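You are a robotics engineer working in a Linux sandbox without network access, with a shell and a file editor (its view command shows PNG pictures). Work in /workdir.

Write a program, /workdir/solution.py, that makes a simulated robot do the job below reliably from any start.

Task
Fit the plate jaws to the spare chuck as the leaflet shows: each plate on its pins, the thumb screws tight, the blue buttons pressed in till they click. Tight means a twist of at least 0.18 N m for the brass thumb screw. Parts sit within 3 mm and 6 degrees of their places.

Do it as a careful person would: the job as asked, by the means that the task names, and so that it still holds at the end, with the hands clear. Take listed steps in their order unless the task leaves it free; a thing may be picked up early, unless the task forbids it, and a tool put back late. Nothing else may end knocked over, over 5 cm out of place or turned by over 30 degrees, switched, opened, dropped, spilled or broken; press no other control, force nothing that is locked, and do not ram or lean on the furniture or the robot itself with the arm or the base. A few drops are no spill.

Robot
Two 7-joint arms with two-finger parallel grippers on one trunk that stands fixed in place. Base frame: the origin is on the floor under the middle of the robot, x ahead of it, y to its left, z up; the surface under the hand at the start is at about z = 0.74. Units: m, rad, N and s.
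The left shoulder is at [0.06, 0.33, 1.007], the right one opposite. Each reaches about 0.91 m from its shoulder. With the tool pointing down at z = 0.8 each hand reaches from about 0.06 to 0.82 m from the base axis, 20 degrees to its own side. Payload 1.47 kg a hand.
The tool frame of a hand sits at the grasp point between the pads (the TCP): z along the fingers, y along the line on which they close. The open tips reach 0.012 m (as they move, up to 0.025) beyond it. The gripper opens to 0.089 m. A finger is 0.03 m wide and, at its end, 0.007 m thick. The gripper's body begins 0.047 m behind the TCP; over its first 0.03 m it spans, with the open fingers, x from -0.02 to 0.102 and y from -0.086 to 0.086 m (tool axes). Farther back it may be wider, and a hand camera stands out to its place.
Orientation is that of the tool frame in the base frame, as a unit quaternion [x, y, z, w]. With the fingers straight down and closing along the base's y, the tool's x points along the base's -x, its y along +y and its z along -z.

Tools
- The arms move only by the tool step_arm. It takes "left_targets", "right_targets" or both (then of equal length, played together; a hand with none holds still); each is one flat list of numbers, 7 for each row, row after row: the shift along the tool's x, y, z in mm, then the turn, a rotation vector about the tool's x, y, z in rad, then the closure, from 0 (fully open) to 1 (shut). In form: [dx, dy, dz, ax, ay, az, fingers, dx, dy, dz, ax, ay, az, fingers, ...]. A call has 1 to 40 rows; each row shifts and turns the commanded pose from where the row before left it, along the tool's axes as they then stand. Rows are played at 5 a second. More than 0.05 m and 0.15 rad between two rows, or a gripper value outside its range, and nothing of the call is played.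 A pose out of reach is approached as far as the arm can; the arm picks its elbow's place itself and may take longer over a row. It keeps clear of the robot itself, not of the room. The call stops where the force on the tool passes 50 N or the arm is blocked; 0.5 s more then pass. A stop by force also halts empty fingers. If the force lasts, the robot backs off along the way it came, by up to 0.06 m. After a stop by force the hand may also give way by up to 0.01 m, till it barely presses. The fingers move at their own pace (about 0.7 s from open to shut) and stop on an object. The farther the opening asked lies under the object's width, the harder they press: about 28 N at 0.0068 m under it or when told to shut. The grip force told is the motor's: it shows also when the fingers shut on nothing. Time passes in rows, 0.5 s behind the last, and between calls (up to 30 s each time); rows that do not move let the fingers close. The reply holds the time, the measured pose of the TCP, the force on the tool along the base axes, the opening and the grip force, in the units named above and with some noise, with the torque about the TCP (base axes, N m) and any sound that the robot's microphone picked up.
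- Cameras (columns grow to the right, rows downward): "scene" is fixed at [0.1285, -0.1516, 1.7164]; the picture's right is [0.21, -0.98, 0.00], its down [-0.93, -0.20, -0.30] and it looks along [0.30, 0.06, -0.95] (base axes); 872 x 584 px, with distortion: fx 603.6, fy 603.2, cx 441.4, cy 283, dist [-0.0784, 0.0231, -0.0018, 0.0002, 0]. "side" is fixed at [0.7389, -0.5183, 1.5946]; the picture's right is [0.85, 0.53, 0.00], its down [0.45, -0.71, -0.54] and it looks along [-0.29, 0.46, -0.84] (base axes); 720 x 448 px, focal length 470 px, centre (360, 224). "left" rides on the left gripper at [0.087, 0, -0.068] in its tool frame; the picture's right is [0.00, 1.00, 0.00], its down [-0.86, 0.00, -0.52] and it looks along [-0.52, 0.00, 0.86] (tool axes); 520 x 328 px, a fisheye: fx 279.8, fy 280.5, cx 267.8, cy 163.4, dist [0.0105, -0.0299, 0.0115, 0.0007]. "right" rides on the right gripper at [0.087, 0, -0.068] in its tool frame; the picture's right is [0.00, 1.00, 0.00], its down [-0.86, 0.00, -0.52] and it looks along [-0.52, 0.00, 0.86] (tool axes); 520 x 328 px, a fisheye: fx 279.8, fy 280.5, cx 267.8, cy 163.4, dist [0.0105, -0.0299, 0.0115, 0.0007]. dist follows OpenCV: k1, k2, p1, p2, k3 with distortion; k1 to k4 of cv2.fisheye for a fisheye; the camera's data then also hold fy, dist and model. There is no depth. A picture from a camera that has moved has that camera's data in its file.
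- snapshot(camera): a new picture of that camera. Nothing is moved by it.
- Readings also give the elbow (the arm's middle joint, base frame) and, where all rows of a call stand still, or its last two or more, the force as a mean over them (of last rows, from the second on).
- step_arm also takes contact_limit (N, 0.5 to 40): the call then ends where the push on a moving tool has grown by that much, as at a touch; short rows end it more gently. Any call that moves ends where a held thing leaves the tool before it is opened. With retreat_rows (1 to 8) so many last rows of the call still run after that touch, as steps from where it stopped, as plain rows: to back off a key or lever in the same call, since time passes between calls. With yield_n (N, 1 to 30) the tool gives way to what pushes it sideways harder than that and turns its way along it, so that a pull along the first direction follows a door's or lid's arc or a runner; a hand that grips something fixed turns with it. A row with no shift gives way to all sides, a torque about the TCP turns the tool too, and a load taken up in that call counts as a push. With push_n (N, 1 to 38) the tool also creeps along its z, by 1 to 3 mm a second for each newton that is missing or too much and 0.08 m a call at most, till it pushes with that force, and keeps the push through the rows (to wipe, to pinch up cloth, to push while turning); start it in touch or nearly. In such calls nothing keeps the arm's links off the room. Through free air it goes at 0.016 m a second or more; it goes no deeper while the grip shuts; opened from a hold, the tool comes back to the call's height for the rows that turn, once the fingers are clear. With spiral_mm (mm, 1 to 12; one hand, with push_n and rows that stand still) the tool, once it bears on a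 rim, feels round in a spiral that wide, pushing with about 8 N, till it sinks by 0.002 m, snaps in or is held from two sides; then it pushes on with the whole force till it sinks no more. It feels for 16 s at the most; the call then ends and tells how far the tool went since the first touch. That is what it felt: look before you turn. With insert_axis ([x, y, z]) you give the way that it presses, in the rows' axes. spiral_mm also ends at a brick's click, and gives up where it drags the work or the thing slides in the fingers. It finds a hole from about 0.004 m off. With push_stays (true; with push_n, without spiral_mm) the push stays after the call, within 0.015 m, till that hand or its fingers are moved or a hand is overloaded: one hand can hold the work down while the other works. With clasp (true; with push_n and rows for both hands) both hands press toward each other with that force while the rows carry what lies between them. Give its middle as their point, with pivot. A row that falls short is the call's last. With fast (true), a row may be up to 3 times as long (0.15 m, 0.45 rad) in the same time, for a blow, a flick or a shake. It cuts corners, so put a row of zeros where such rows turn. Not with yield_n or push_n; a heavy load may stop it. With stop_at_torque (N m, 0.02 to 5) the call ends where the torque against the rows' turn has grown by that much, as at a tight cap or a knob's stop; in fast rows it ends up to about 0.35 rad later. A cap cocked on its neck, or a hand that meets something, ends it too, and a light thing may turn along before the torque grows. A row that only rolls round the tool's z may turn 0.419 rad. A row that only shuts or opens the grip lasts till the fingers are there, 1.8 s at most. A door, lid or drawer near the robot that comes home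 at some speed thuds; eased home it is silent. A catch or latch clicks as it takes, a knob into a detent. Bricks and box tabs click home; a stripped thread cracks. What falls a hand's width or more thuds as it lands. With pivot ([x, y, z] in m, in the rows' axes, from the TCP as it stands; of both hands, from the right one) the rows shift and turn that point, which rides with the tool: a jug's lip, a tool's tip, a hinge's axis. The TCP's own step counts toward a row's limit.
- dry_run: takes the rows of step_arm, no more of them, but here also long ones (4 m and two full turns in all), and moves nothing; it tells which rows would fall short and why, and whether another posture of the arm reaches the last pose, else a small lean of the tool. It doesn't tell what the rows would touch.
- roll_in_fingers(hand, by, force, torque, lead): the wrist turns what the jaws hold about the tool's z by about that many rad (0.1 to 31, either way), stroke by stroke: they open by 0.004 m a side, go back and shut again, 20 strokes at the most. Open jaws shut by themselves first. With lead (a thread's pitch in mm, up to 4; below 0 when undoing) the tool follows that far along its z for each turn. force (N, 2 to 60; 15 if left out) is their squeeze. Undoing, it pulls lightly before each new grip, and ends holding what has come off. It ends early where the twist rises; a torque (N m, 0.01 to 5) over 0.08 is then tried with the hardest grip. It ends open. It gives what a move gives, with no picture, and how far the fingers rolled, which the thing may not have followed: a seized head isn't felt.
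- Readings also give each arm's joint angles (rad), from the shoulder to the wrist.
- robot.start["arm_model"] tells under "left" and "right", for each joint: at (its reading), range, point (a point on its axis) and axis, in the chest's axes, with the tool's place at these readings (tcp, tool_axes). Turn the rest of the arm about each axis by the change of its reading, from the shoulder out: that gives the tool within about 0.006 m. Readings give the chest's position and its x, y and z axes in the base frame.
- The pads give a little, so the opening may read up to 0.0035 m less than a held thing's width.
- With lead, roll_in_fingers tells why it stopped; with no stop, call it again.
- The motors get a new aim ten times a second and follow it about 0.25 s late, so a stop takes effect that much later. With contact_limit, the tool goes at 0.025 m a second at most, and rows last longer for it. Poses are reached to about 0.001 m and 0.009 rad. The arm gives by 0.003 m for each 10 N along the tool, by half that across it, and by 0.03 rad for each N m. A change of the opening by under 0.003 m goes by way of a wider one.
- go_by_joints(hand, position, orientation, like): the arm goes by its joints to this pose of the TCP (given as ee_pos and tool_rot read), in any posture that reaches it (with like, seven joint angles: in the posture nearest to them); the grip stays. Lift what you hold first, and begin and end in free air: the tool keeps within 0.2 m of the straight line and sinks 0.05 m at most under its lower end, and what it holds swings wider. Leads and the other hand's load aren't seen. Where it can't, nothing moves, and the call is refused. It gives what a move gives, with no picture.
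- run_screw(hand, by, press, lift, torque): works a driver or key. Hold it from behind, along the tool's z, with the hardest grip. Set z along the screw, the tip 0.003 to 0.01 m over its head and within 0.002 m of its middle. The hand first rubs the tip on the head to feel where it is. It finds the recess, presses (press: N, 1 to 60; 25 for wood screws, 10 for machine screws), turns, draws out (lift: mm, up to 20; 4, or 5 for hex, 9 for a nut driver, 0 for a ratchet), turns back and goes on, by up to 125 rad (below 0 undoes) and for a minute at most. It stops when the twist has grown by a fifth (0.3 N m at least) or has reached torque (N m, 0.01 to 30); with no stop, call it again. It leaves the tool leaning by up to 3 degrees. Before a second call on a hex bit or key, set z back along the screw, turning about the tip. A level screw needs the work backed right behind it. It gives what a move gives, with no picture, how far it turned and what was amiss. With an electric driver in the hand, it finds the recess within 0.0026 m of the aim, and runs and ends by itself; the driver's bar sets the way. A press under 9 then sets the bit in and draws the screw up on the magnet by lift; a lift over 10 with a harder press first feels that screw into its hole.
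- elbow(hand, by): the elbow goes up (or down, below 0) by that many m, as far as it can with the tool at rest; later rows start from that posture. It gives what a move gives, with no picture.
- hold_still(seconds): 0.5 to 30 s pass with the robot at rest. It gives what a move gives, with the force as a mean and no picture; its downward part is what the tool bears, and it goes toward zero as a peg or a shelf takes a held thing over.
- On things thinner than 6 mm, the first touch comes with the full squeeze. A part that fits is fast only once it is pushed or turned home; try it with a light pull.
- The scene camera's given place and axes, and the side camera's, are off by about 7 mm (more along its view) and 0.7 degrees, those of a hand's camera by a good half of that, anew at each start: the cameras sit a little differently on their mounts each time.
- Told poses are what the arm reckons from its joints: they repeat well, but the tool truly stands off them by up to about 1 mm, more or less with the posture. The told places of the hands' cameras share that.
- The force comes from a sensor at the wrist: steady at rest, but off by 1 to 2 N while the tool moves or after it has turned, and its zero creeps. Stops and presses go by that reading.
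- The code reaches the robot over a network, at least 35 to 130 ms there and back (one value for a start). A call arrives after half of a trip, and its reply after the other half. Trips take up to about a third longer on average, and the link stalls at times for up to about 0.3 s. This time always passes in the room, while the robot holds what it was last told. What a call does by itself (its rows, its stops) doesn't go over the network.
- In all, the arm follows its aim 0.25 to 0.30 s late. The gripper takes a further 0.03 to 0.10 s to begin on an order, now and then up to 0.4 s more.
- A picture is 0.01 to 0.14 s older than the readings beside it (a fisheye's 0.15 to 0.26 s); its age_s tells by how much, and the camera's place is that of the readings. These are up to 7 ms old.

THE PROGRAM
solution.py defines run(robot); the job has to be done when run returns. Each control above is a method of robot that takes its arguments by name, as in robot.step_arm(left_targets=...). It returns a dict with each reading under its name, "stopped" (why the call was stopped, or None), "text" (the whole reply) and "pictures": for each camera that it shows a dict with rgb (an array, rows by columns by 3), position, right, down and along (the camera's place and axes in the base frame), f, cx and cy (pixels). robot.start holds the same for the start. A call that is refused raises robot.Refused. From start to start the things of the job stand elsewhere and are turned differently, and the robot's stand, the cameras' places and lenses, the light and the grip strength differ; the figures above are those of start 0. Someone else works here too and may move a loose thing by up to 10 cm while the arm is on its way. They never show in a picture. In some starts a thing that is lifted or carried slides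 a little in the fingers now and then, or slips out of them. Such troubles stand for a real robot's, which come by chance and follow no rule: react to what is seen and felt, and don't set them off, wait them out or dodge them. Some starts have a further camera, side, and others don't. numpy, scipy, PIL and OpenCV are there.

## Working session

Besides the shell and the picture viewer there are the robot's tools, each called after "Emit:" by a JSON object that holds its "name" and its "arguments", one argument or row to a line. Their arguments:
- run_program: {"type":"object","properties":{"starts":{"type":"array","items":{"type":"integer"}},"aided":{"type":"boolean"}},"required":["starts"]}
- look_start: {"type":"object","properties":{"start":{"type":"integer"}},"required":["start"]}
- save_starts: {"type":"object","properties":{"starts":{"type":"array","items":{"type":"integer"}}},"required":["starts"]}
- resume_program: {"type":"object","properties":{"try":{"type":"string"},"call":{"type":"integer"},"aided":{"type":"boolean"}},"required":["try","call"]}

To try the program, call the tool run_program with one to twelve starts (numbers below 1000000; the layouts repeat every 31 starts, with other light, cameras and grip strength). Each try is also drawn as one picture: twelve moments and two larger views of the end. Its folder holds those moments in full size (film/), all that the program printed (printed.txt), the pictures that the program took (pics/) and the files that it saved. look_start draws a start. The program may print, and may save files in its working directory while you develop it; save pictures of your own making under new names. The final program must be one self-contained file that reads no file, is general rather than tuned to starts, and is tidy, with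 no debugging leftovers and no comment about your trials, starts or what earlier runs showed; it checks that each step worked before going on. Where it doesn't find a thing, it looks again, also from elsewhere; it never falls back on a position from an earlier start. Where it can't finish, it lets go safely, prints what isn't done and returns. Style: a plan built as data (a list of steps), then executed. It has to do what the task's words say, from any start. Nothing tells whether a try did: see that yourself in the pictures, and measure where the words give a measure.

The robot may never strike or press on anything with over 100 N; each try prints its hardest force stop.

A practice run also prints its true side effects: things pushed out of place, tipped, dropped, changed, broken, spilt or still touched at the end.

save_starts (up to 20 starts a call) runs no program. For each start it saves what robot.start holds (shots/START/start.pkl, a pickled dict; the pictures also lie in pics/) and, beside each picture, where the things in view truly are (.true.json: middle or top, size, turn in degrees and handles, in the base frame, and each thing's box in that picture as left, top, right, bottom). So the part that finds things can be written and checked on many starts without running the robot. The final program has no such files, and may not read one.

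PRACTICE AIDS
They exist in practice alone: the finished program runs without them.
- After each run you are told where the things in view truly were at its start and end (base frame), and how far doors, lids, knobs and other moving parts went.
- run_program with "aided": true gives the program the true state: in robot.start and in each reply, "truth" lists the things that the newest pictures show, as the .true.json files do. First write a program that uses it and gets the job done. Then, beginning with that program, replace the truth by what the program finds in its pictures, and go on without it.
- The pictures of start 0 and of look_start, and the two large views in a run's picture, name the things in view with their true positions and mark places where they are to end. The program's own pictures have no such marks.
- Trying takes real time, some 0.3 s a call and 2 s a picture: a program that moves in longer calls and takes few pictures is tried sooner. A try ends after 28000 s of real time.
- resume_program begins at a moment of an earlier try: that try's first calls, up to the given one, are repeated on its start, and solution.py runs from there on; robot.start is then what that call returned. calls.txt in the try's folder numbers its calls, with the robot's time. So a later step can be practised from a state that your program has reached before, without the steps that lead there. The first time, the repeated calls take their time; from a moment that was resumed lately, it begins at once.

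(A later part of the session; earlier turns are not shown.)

Emit:
{"name": "run_program", "arguments": {
  "starts": [37,69,44,47,56,60],
  "aided": true
}}

```text
start 37: the program ran to its end; ended at 1219 s after 617 calls; force stops 0; side effects: none; picture: runs/039_start37/film.png
truly, at the start (base frame, m): aluminium jaw plate middle [0.323, 0.223, 0.765], turned -90.0 degrees; aluminium jaw plate middle [0.471, 0.223, 0.765], turned -90.0 degrees; aluminium jaw plate middle [0.323, 0.13, 0.765], turned -90.0 degrees; aluminium jaw plate middle [0.471, 0.13, 0.765], turned -90.0 degrees; brass thumb screw middle [0.438, -0.314, 0.757], turned 101.0 degrees; brass thumb screw middle [0.416, -0.116, 0.769], turned -4.0 degrees; brass thumb screw middle [0.519, -0.08, 0.769], turned 117.0 degrees; brass thumb screw middle [0.377, -0.278, 0.77], turned -75.0 degrees; blue rubber button middle [0.535, -0.187, 0.765], turned 95.0 degrees; blue rubber button middle [0.366, -0.109, 0.761], turned 178.0 degrees; blue rubber button middle [0.253, 0.022, 0.765], turned -6.0 degrees; blue rubber button middle [0.232, -0.22, 0.749], turned -82.0 degrees; blue rubber button middle [0.255, -0.036, 0.765], turned -78.0 degrees; blue rubber button middle [0.228, -0.099, 0.749], turned 75.0 degrees; blue rubber button middle [0.281, 0.06, 0.765], turned 47.0 degrees; blue rubber button middle [0.252, -0.283, 0.765], turned -107.0 degrees
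truly, at the end (base frame, m): aluminium jaw plate middle [0.451, -0.026, 0.817], turned -7.0 degrees; aluminium jaw plate middle [0.391, 0.049, 0.817], turned 83.0 degrees; aluminium jaw plate middle [0.376, -0.085, 0.817], turned -97.0 degrees; aluminium jaw plate middle [0.317, -0.01, 0.817], turned 173.0 degrees; brass thumb screw middle [0.437, -0.025, 0.822], turned -7.0 degrees; brass thumb screw middle [0.377, -0.072, 0.822], turned -99.0 degrees; brass thumb screw middle [0.39, 0.035, 0.822], turned 131.0 degrees; brass thumb screw middle [0.33, -0.012, 0.822], turned -11.0 degrees; blue rubber button middle [0.411, -0.097, 0.827], turned 7.0 degrees; blue rubber button middle [0.313, 0.026, 0.827], turned -110.0 degrees; blue rubber button middle [0.428, 0.052, 0.827], turned 9.0 degrees; blue rubber button middle [0.454, -0.062, 0.827], turned 14.0 degrees; blue rubber button middle [0.357, 0.061, 0.827], turned -93.0 degrees; blue rubber button middle [0.34, -0.088, 0.827], turned 132.0 degrees; blue rubber button middle [0.462, 0.009, 0.827], turned -28.0 degrees; blue rubber button middle [0.305, -0.045, 0.827], turned -92.0 degrees
[225] set a plate on the pins of the left jaw: the left arm was stopped in row 9 (left hand): the held thing left the tool; the commanded pose is now the measured one
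FINISHED sim t 1219.2 cpu 40
calls 618 real 1935

start 69: the program ran to its end; ended at 943 s after 480 calls; force stops 0; side effects: none; picture: runs/039_start69/film.png
truly, at the start (base frame, m): aluminium jaw plate middle [0.423, 0.273, 0.765], turned -90.0 degrees; aluminium jaw plate middle [0.571, 0.273, 0.765], turned -90.0 degrees; aluminium jaw plate middle [0.423, 0.18, 0.765], turned -90.0 degrees; aluminium jaw plate middle [0.571, 0.18, 0.765], turned -90.0 degrees; brass thumb screw middle [0.628, -0.044, 0.761], turned 155.0 degrees; brass thumb screw middle [0.393, -0.251, 0.757], turned -161.0 degrees; brass thumb screw middle [0.602, 0.019, 0.769], turned -138.0 degrees; brass thumb screw middle [0.632, -0.125, 0.769], turned -179.0 degrees; blue rubber button middle [0.625, 0.089, 0.765], turned -25.0 degrees; blue rubber button middle [0.331, -0.065, 0.753], turned 117.0 degrees; blue rubber button middle [0.324, -0.161, 0.753], turned -89.0 degrees; blue rubber button middle [0.593, -0.024, 0.765], turned -71.0 degrees; blue rubber button middle [0.389, -0.029, 0.765], turned 75.0 degrees; blue rubber button middle [0.347, 0.114, 0.765], turned 108.0 degrees; blue rubber button middle [0.45, -0.265, 0.749], turned 3.0 degrees; blue rubber button middle [0.511, -0.238, 0.765], turned 90.0 degrees
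truly, at the end (base frame, m): aluminium jaw plate middle [0.551, 0.027, 0.817], turned -6.0 degrees; aluminium jaw plate middle [0.417, 0.041, 0.817], turned 175.0 degrees; aluminium jaw plate middle [0.477, -0.032, 0.817], turned -96.0 degrees; aluminium jaw plate middle [0.491, 0.101, 0.817], turned 84.0 degrees; brass thumb screw middle [0.478, -0.02, 0.822], turned 178.0 degrees; brass thumb screw middle [0.43, 0.04, 0.822], turned 106.0 degrees; brass thumb screw middle [0.49, 0.088, 0.822], turned -130.0 degrees; brass thumb screw middle [0.538, 0.028, 0.822], turned 178.0 degrees; blue rubber button middle [0.562, 0.062, 0.827], turned 20.0 degrees; blue rubber button middle [0.456, 0.113, 0.827], turned 138.0 degrees; blue rubber button middle [0.413, 0.078, 0.827], turned 16.0 degrees; blue rubber button middle [0.554, -0.01, 0.827], turned -71.0 degrees; blue rubber button middle [0.441, -0.036, 0.827], turned 75.0 degrees; blue rubber button middle [0.528, 0.105, 0.827], turned 93.0 degrees; blue rubber button middle [0.512, -0.044, 0.827], turned -102.0 degrees; blue rubber button middle [0.406, 0.006, 0.827], turned 30.0 degrees

FINISHED sim t 943.0 cpu 27
calls 481 real 1393

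start 44: the program ran to its end; ended at 1008 s after 497 calls; force stops 0; side effects: none; picture: runs/039_start44/film.png
truly, at the start (base frame, m): aluminium jaw plate middle [0.323, 0.223, 0.765], turned -90.0 degrees; aluminium jaw plate middle [0.471, 0.223, 0.765], turned -90.0 degrees; aluminium jaw plate middle [0.323, 0.13, 0.765], turned -90.0 degrees; aluminium jaw plate middle [0.471, 0.13, 0.765], turned -90.0 degrees; brass thumb screw middle [0.231, -0.027, 0.757], turned 39.0 degrees; brass thumb screw middle [0.445, -0.235, 0.774], turned -90.0 degrees; brass thumb screw middle [0.422, -0.116, 0.769], turned -80.0 degrees; brass thumb screw middle [0.247, -0.105, 0.769], turned -108.0 degrees; blue rubber button middle [0.228, -0.157, 0.753], turned -124.0 degrees; blue rubber button middle [0.371, -0.11, 0.765], turned -90.0 degrees; blue rubber button middle [0.223, -0.242, 0.753], turned 82.0 degrees; blue rubber button middle [0.279, -0.289, 0.765], turned -86.0 degrees; blue rubber button middle [0.46, -0.31, 0.749], turned 169.0 degrees; blue rubber button middle [0.519, -0.057, 0.765], turned 26.0 degrees; blue rubber button middle [0.292, 0.003, 0.765], turned 119.0 degrees; blue rubber button middle [0.484, -0.115, 0.765], turned 133.0 degrees
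truly, at the end (base frame, m): aluminium jaw plate middle [0.453, -0.021, 0.817], turned -4.0 degrees; aluminium jaw plate middle [0.318, -0.012, 0.817], turned 176.0 degrees; aluminium jaw plate middle [0.381, -0.083, 0.817], turned -94.0 degrees; aluminium jaw plate middle [0.39, 0.051, 0.817], turned 85.0 degrees; brass thumb screw middle [0.389, 0.038, 0.822], turned -4.0 degrees; brass thumb screw middle [0.439, -0.02, 0.822], turned -98.0 degrees; brass thumb screw middle [0.331, -0.012, 0.822], turned -159.0 degrees; brass thumb screw middle [0.382, -0.07, 0.822], turned -143.0 degrees; blue rubber button middle [0.354, 0.062, 0.827], turned -109.0 degrees; blue rubber button middle [0.344, -0.088, 0.827], turned -150.0 degrees; blue rubber button middle [0.313, 0.025, 0.827], turned 37.0 degrees; blue rubber button middle [0.309, -0.047, 0.827], turned -56.0 degrees; blue rubber button middle [0.426, 0.056, 0.827], turned 131.0 degrees; blue rubber button middle [0.458, -0.057, 0.827], turned 100.0 degrees; blue rubber button middle [0.416, -0.093, 0.827], turned 136.0 degrees; blue rubber button middle [0.462, 0.015, 0.827], turned 78.0 degrees

FINISHED sim t 1007.6 cpu 27
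calls 498 real 1592

start 47: the program ran to its end; ended at 1435 s after 770 calls; force stops 0; side effects: jaw button on the floor; picture: runs/039_start47/film.png
truly, at the start (base frame, m): aluminium jaw plate middle [0.423, 0.223, 0.765], turned -90.0 degrees; aluminium jaw plate middle [0.571, 0.223, 0.765], turned -90.0 degrees; aluminium jaw plate middle [0.423, 0.13, 0.765], turned -90.0 degrees; aluminium jaw plate middle [0.571, 0.13, 0.765], turned -90.0 degrees; brass thumb screw middle [0.56, -0.118, 0.769], turned 26.0 degrees; brass thumb screw middle [0.632, -0.047, 0.769], turned 97.0 degrees; brass thumb screw middle [0.614, -0.096, 0.769], turned 69.0 degrees; brass thumb screw middle [0.356, -0.077, 0.769], turned 94.0 degrees; blue rubber button middle [0.326, -0.246, 0.749], turned 89.0 degrees; blue rubber button middle [0.586, -0.284, 0.765], turned 43.0 degrees; blue rubber button middle [0.499, -0.31, 0.749], turned 24.0 degrees; blue rubber button middle [0.328, 0.093, 0.753], turned -13.0 degrees; blue rubber button middle [0.417, 0.078, 0.765], turned -94.0 degrees; blue rubber button middle [0.359, -0.138, 0.77], turned 47.0 degrees; blue rubber button middle [0.369, 0.014, 0.765], turned -15.0 degrees; blue rubber button middle [0.599, 0.013, 0.765], turned 102.0 degrees
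truly, at the end (base frame, m): aluminium jaw plate middle [0.485, 0.05, 0.817], turned 90.0 degrees; aluminium jaw plate middle [0.553, -0.017, 0.817], turned -1.0 degrees; aluminium jaw plate middle [0.418, -0.017, 0.817], turned 180.0 degrees; aluminium jaw plate middle [0.485, -0.084, 0.817], turned -90.0 degrees; brass thumb screw middle [0.485, -0.071, 0.822], turned 82.0 degrees; brass thumb screw middle [0.485, 0.037, 0.822], turned 115.0 degrees; brass thumb screw middle [0.539, -0.017, 0.822], turned 63.0 degrees; brass thumb screw middle [0.431, -0.016, 0.822], turned 66.0 degrees; blue rubber button middle [0.449, -0.092, 0.827], turned 109.0 degrees; blue rubber button middle [0.521, -0.092, 0.827], turned 136.0 degrees; blue rubber button middle [0.411, 0.019, 0.827], turned 134.0 degrees; blue rubber button middle [0.521, 0.058, 0.827], turned 16.0 degrees; blue rubber button middle [0.449, 0.058, 0.827], turned 41.0 degrees; blue rubber button middle [0.317, -0.433, 0.013], turned 172.0 degrees; blue rubber button middle [0.561, 0.019, 0.827], turned 45.0 degrees; blue rubber button middle [0.559, -0.053, 0.827], turned 72.0 degrees
[128] set a plate on the pins of the near jaw: the thing has slipped out of the fingers
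[493] set button 1 into the right plate: the button does not show where it should be
[564] set button 1 into the near plate: no button can be gripped where it lies
[601] set button 1 into the near plate: no button can be gripped where it lies
[704] set button 2 into the near plate: no button is to be seen
[770] set button 2 into the near plate: no button is to be seen
STOPPED sim t 1435.0 cpu 93
calls 771 real 2108

start 56: the program ran to its end; ended at 951 s after 491 calls; force stops 0; side effects: none; picture: runs/039_start56/film.png
truly, at the start (base frame, m): aluminium jaw plate middle [0.423, 0.223, 0.765], turned -90.0 degrees; aluminium jaw plate middle [0.571, 0.223, 0.765], turned -90.0 degrees; aluminium jaw plate middle [0.423, 0.13, 0.765], turned -90.0 degrees; aluminium jaw plate middle [0.571, 0.13, 0.765], turned -90.0 degrees; brass thumb screw middle [0.383, -0.313, 0.753], turned 0.0 degrees; brass thumb screw middle [0.633, -0.013, 0.769], turned 125.0 degrees; brass thumb screw middle [0.637, -0.185, 0.769], turned 14.0 degrees; brass thumb screw middle [0.36, -0.084, 0.769], turned 23.0 degrees; blue rubber button middle [0.328, 0.1, 0.753], turned 100.0 degrees; blue rubber button middle [0.584, -0.06, 0.765], turned -81.0 degrees; blue rubber button middle [0.621, -0.11, 0.765], turned -51.0 degrees; blue rubber button middle [0.331, -0.199, 0.753], turned -35.0 degrees; blue rubber button middle [0.326, -0.015, 0.753], turned 17.0 degrees; blue rubber button middle [0.632, -0.279, 0.765], turned -5.0 degrees; blue rubber button middle [0.532, -0.107, 0.765], turned 92.0 degrees; blue rubber button middle [0.543, -0.274, 0.765], turned -18.0 degrees
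truly, at the end (base frame, m): aluminium jaw plate middle [0.551, -0.02, 0.817], turned -3.0 degrees; aluminium jaw plate middle [0.417, -0.013, 0.817], turned 177.0 degrees; aluminium jaw plate middle [0.481, -0.084, 0.817], turned -93.0 degrees; aluminium jaw plate middle [0.487, 0.05, 0.817], turned 87.0 degrees; brass thumb screw middle [0.481, -0.07, 0.822], turned -128.0 degrees; brass thumb screw middle [0.487, 0.037, 0.822], turned 137.0 degrees; brass thumb screw middle [0.43, -0.014, 0.822], turned 25.0 degrees; brass thumb screw middle [0.538, -0.019, 0.822], turned -17.0 degrees; blue rubber button middle [0.523, 0.056, 0.827], turned 130.0 degrees; blue rubber button middle [0.561, 0.016, 0.827], turned -83.0 degrees; blue rubber button middle [0.557, -0.056, 0.827], turned 23.0 degrees; blue rubber button middle [0.452, 0.06, 0.827], turned -20.0 degrees; blue rubber button middle [0.444, -0.089, 0.827], turned -133.0 degrees; blue rubber button middle [0.411, 0.023, 0.827], turned 85.0 degrees; blue rubber button middle [0.516, -0.093, 0.827], turned 92.0 degrees; blue rubber button middle [0.407, -0.049, 0.827], turned -63.0 degrees

FINISHED sim t 951.1 cpu 26
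calls 492 real 1544

start 60: the program ran to its end; ended at 1172 s after 594 calls; force stops 0; side effects: none; picture: runs/039_start60/film.png
truly, at the start (base frame, m): aluminium jaw plate middle [0.423, 0.123, 0.765], turned -90.0 degrees; aluminium jaw plate middle [0.571, 0.123, 0.765], turned -90.0 degrees; aluminium jaw plate middle [0.423, 0.03, 0.765], turned -90.0 degrees; aluminium jaw plate middle [0.571, 0.03, 0.765], turned -90.0 degrees; brass thumb screw middle [0.593, -0.117, 0.769], turned 24.0 degrees; brass thumb screw middle [0.501, -0.215, 0.769], turned -46.0 degrees; brass thumb screw middle [0.6, -0.183, 0.769], turned -12.0 degrees; brass thumb screw middle [0.639, -0.269, 0.769], turned 28.0 degrees; blue rubber button middle [0.6, -0.075, 0.765], turned -81.0 degrees; blue rubber button middle [0.347, -0.227, 0.765], turned -116.0 degrees; blue rubber button middle [0.394, -0.416, 0.749], turned -5.0 degrees; blue rubber button middle [0.368, -0.078, 0.765], turned 163.0 degrees; blue rubber button middle [0.379, -0.147, 0.765], turned 23.0 degrees; blue rubber button middle [0.335, -0.184, 0.753], turned -4.0 degrees; blue rubber button middle [0.539, -0.413, 0.749], turned 3.0 degrees; blue rubber button middle [0.441, -0.025, 0.765], turned 81.0 degrees
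truly, at the end (base frame, m): aluminium jaw plate middle [0.551, -0.12, 0.817], turned -2.0 degrees; aluminium jaw plate middle [0.416, -0.114, 0.817], turned 178.0 degrees; aluminium jaw plate middle [0.482, -0.184, 0.817], turned -92.0 degrees; aluminium jaw plate middle [0.486, -0.049, 0.817], turned 87.0 degrees; brass thumb screw middle [0.482, -0.171, 0.822], turned 50.0 degrees; brass thumb screw middle [0.538, -0.119, 0.822], turned 7.0 degrees; brass thumb screw middle [0.486, -0.063, 0.822], turned -15.0 degrees; brass thumb screw middle [0.43, -0.115, 0.822], turned 25.0 degrees; blue rubber button middle [0.557, -0.156, 0.827], turned -126.0 degrees; blue rubber button middle [0.445, -0.19, 0.827], turned -101.0 degrees; blue rubber button middle [0.451, -0.04, 0.827], turned -131.0 degrees; blue rubber button middle [0.56, -0.084, 0.827], turned -137.0 degrees; blue rubber button middle [0.517, -0.193, 0.827], turned 5.0 degrees; blue rubber button middle [0.523, -0.044, 0.827], turned 26.0 degrees; blue rubber button middle [0.41, -0.078, 0.827], turned -116.0 degrees; blue rubber button middle [0.408, -0.15, 0.827], turned 7.0 degrees

FINISHED sim t 1171.9 cpu 38
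calls 595 real 1921
```

```bash
cd /workdir; grep -n -E "carry|TROUBLE|new |gone |HEARD|elbow|take plate|make_room|drag|rest_plate|turn_over| plate\[| NO " runs/039_start47/dev.txt | cut -c1-215
```

```text
3:        new bu[114.4  28.2  28.7] lean 0 h -180
4:        new bu[-67.9  92.8  28.9] lean 0 h -180
5:        new bu[-115.8   28.8   28.9] lean 0 h -180
6:        new bu[-156.7  107.7   17. ] lean 0 h -180
7:        new bu[-126.  -123.2   33.5] lean 0 h -180
8:        new bu[ 101.6 -269.2   28.6] lean 0 h -180
9:        new bu[  14.4 -299.5    9. ] lean 82 h 94
10:        new bu[-162.4 -231.1    9.1] lean 82 h -1
11:        new th[  75.5 -103.    39.8] lean 0 h -180
12:        new th[129.4 -80.9  40. ] lean 0 h -180
13:        new th[147.4 -31.9  39.9] lean 0 h -180
14:        new th[-128.9  -62.2   39.4] lean 0 h -180
16:[33]   carry bu[-162.4 -231.1    9.1] lean 82 h -1 | right w20 risk 18.3 bend 90 x 4 d 3.5 yaw -1 tilt -7 roll 0 -> bu[  89.  -232.    44.9] lean 90 h 90 t 34.0
23:        new bu[  89.  -232.4   43.4] lean 89 h 91
24:[49]   carry bu[  89.  -232.4   43.4] lean 89 h 91 | right w20 risk 15.6 bend 40 x -4 d -3.5 yaw 91 tilt 49 roll 0 -> bu[ -99.6 -239.1   36.8] lean 0 h -180 t 93.3
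33:[65]   take plate left [ 86. 145.  30.] tilt 0 yaw -90 offset 0 tilt 0 yaw 0 t 67.2
46:[86]   take plate left [-62. 238.  30.] tilt 0 yaw -90 offset 0 tilt 0 yaw 0 t 154.0
59:[104]   take plate left [ 86. 238.  30.] tilt 0 yaw -90 offset 0 tilt 0 yaw 0 t 181.3
71:[122]   take plate right [-62. 144.  30.] tilt 0 yaw -90 offset -20 tilt 20 yaw 0 t 126.5
77:[128] TROUBLE set a plate on the pins of the near jaw: the thing has slipped out of the fingers t 224
80:        new bu[-62.8 105.2  22.9] lean 90 h -96
81:        gone bu[-67.9  92.8  28.9] lean 0 h -180
83:[139]   make_room [-61. 144.  30.] tilt 0 yaw -86 t 241
84:[139]   drag [array([ 0., 28.]), array([-7., 27.]), array([ 0., 36.])]
90:[150]   take plate left [-59. 173.  28.] tilt 14 yaw -90 offset 0 tilt 0 yaw 0 t 213.7
95:[159]        HEARD thud, thud
107:[174]   carry th[  75.5 -103.    39.8] lean 0 h -180 | right w26 risk 5.3 bend -10 x -10 d 3.5 yaw -44 tilt 10 roll 0 -> th[  0.2 -54.3  99.3] lean 0 h -180 t 275.4
122:[191]   carry th[147.4 -31.9  39.9] lean 0 h -180 | right w26 risk 3.9 bend 10 x 10 d 5.5 yaw 0 tilt -10 roll 0 -> th[-0.  53.8 99.3] lean 0 h -180 t 332.9
139:[209]   carry th[129.4 -80.9  40. ] lean 0 h -180 | right w26 risk 3.9 bend 0 x -6 d 5.5 yaw 0 tilt 0 roll 0 -> th[54.1 -0.5 99.3] lean 0 h -180 t 358.9
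153:[225]     confirm th NO share 0.50 shift [ 0.73 -0.12 -0.18] ang 10.0
156:[227]   carry th[-128.9  -62.2   39.4] lean 0 h -180 | right w26 risk 3.9 bend 0 x -6 d 5.5 yaw 45 tilt 0 roll 0 -> th[-53.7  -0.8  99.3] lean 0 h -180 t 383.5
222:[377]   carry bu[114.4  28.2  28.7] lean 0 h -180 | right w20 risk 4.9 bend 0 x -10 d 5.5 yaw 15 tilt 0 roll 0 -> bu[ 75.5 -38.5  90.8] lean 0 h -180 t 770.6
230:[387]       row 2 (right hand): it sank and bears again, or is held from two sides HEARD snap
234:[390]   carry bu[-115.8   28.8   28.9] lean 0 h -180 | right w20 risk 4.9 bend 0 x 8 d 5.5 yaw 0 tilt 0 roll 0 -> bu[74.9 34.  90.8] lean 0 h -180 t 789.3
235:[392]     confirm bu NO share 0.43 shift [0.06 0.37 0.03] ang 6.3
237:        new bu[-116.6   29.1   28.1] lean 0 h -180
244:[407]       row 2 (right hand): it sank and bears again, or is held from two sides HEARD snap
248:[410]   carry bu[-126.  -123.2   33.5] lean 0 h -180 | right w20 risk 4.9 bend 0 x -6 d 3.5 yaw 30 tilt 0 roll 0 -> bu[-36.1 -77.6  90.8] lean 0 h -180 t 823.4
249:[412]     confirm bu NO share 0.00 shift [0. 0. 0.] ang 0.0
262:[493] TROUBLE set button 1 into the right plate: the button does not show where it should be t 960
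264:[494]   carry bu[ -99.6 -239.1   33.6] lean 0 h -180 | right w20 risk 4.9 bend 0 x -6 d 3.5 yaw 15 tilt 0 roll 0 -> bu[-36.1 -77.6  90.8] lean 0 h -180 t 934.0
270:[504]        HEARD snap
275:[507]   carry bu[ 101.6 -269.2   28.6] lean 0 h -180 | right w20 risk 4.9 bend 0 x -10 d 5.5 yaw -74 tilt 0 roll 0 -> bu[ 36.1 -77.2  90.8] lean 0 h -180 t 982.3
281:[516]       row 4 (right hand): the force on the tool changed by as much as was asked HEARD snap
286:[519]   carry bu[-156.7  107.7   17. ] lean 0 h -180 | right w20 risk 4.9 bend 0 x 8 d 5.5 yaw 0 tilt 0 roll 0 -> bu[36.1 72.9 90.8] lean 0 h -180 t 1001.3
294:[529]       row 2 (right hand): it sank and bears again, or is held from two sides HEARD snap
298:[532]   carry bu[-62.8 105.2  22.9] lean 90 h -96 | left w20 risk 17.2 bend 40 x -4 d -3.5 yaw -96 tilt 50 roll 0 -> bu[ -99.6 -239.1   36.8] lean 0 h -180 t 967.2
303:[542]       elbow left 0.4 -> 0.1  1.1s moved 0.5
309:[551]   carry bu[ -99.6 -239.1   33.6] lean 0 h -180 | right w20 risk 4.9 bend 0 x 8 d 3.5 yaw 15 tilt 0 roll 0 -> bu[-35.9  73.   90.8] lean 0 h -180 t 1027.1
315:[561]       row 4 (right hand): the force on the tool changed by as much as was asked HEARD snap
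320:[564] TROUBLE set button 1 into the near plate: no button can be gripped where it lies t 1082
322:[567]     confirm bu NO share 0.00 shift [0. 0. 0.] ang 0.0
329:        new bu[  14.4 -299.5    8.7] lean 82 h 94
331:[601] TROUBLE set button 1 into the near plate: no button can be gripped where it lies t 1135
333:        new bu[  14.3 -299.4    8.9] lean 91 h 93
335:[608]   carry bu[  14.3 -299.4    8.9] lean 91 h 93 | right w20 risk 25.0 bend 100 x -0 d 3.5 yaw 93 tilt -8 roll 0 -> bu[  89.  -232.    44.9] lean 90 h 90 t 1154.5
342:        new bu[  90.3 -232.3   43.7] lean 86 h 93
343:[623]   carry bu[  90.3 -232.3   43.7] lean 86 h 93 | right w20 risk 11.3 bend 20 x -8 d 0.5 yaw 93 tilt 66 roll 0 -> bu[-74.4  33.9  90.8] lean 0 h -180 t 1185.5
351:[635]       row 2 (right hand): it sank and bears again, or is held from two sides HEARD snap
363:[704] TROUBLE set button 2 into the near plate: no button is to be seen t 1322
372:[770] TROUBLE set button 2 into the near plate: no button is to be seen t 1435
```

```bash
cd /workdir && ls && wc -l src/*.py && ls runs | tail -20 && cat dev/sec.sh dev/calls.py dev/pics.py
```

```text
build.sh
dev
pics
runs
shots
solution.py
src
start0
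util.py
v
   254 src/a_head.py
   200 src/b_view.py
   272 src/c_arm.py
   149 src/d_terrain.py
   206 src/e_parts.py
    83 src/f_plates.py
   277 src/g_grips.py
   257 src/h_bench.py
   513 src/i_skills.py
    68 src/j_plan.py
  2279 total
036_start30
036_start5
037_start0
037_start19
037_start20
037_start21
037_start27
037_start8
038_start31
038_start37
038_start40
038_start41
038_start50
038_start57
039_start37
039_start44
039_start47
039_start56
039_start60
039_start69
#!/bin/bash
# sec.sh RUN a b : printed lines of calls a..b
awk -v a=$2 -v b=$3 '{ if (match($0,/^\[[0-9]+\]/)) n=substr($0,2,RLENGTH-2)+0; if (n>=a && n<=b) print }' /workdir/runs/$1/dev.txt | grep -v "changed by as much" | cut -c1-${4:-170}
import sys; sys.path.insert(0,'dev')
from rep import *
run=sys.argv[1]; a,b=int(sys.argv[2]),int(sys.argv[3]); log,ex=getlog(run)
for i in range(a,b+1):
    n,k,r=log[i]
    if n=='snapshot': print(i,'snap',k['camera']); continue
    side='left' if 'left_targets' in k or k.get('hand')=='left' else 'right'
    B=ex[side[0].upper()+'b']; T=inverse(B)@pose(r[side+'_ee_pos'],Rotation.from_quat(r[side+'_tool_rot']).as_matrix())
    rows=k.get(side+'_targets',[]); opt={x:(np.round(y,2) if x!='hand' else y) for x,y in k.items() if 'targets' not in x and x not in('position','orientation','like')}
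    print(i,side[0],'n%d'%(len(rows)//7),'t%.0f'%r['t'],(T[:3,3]*1e3).round(1),'yaw %.0f tilt %.1f roll %.1f'%(hand_yaw(T)/DEG,np.arcsin(T[2,0])/DEG,np.arcsin(T[2,1])/DEG),'F',np.array(r[side+'_ft_force']),'gap %.1f'%(r[side+'_finger_gap']*1e3),opt or '',(r.get('stopped') or '').replace('stopped in ','')[:int(sys.argv[4]) if len(sys.argv)>4 else 110],r.get('heard') or '')
import sys; sys.path[:0]=['dev','.']
from util import *
def getlog(run): return pickle.load(open(f'/workdir/runs/{run}/log.pkl','rb'))
if __name__=='__main__':
    import glob
    run=glob.glob('/workdir/runs/'+sys.argv[1]+'*')[0].split('/')[-1]
    log,extra=getlog(run)
    want=[int(x) for x in sys.argv[3:]]
    ims=[]
    for i,(n,k,r) in enumerate(log):
        if n=='snapshot' and (not want or i in want):
            im=np.array(list(r['pictures'].values())[0]['rgb']).copy()
            if im.shape[:2]!=(328,520): im=cv2.resize(im,(520,328))
            cv2.putText(im,str(i),(4,16),0,0.6,(255,255,0),2); ims.append(im)
    n=int(sys.argv[2]); g=grid(ims,n)
    if n==1 and len(ims)<=2: g=up(g,2)
    save('a',g); print(len(ims))
```

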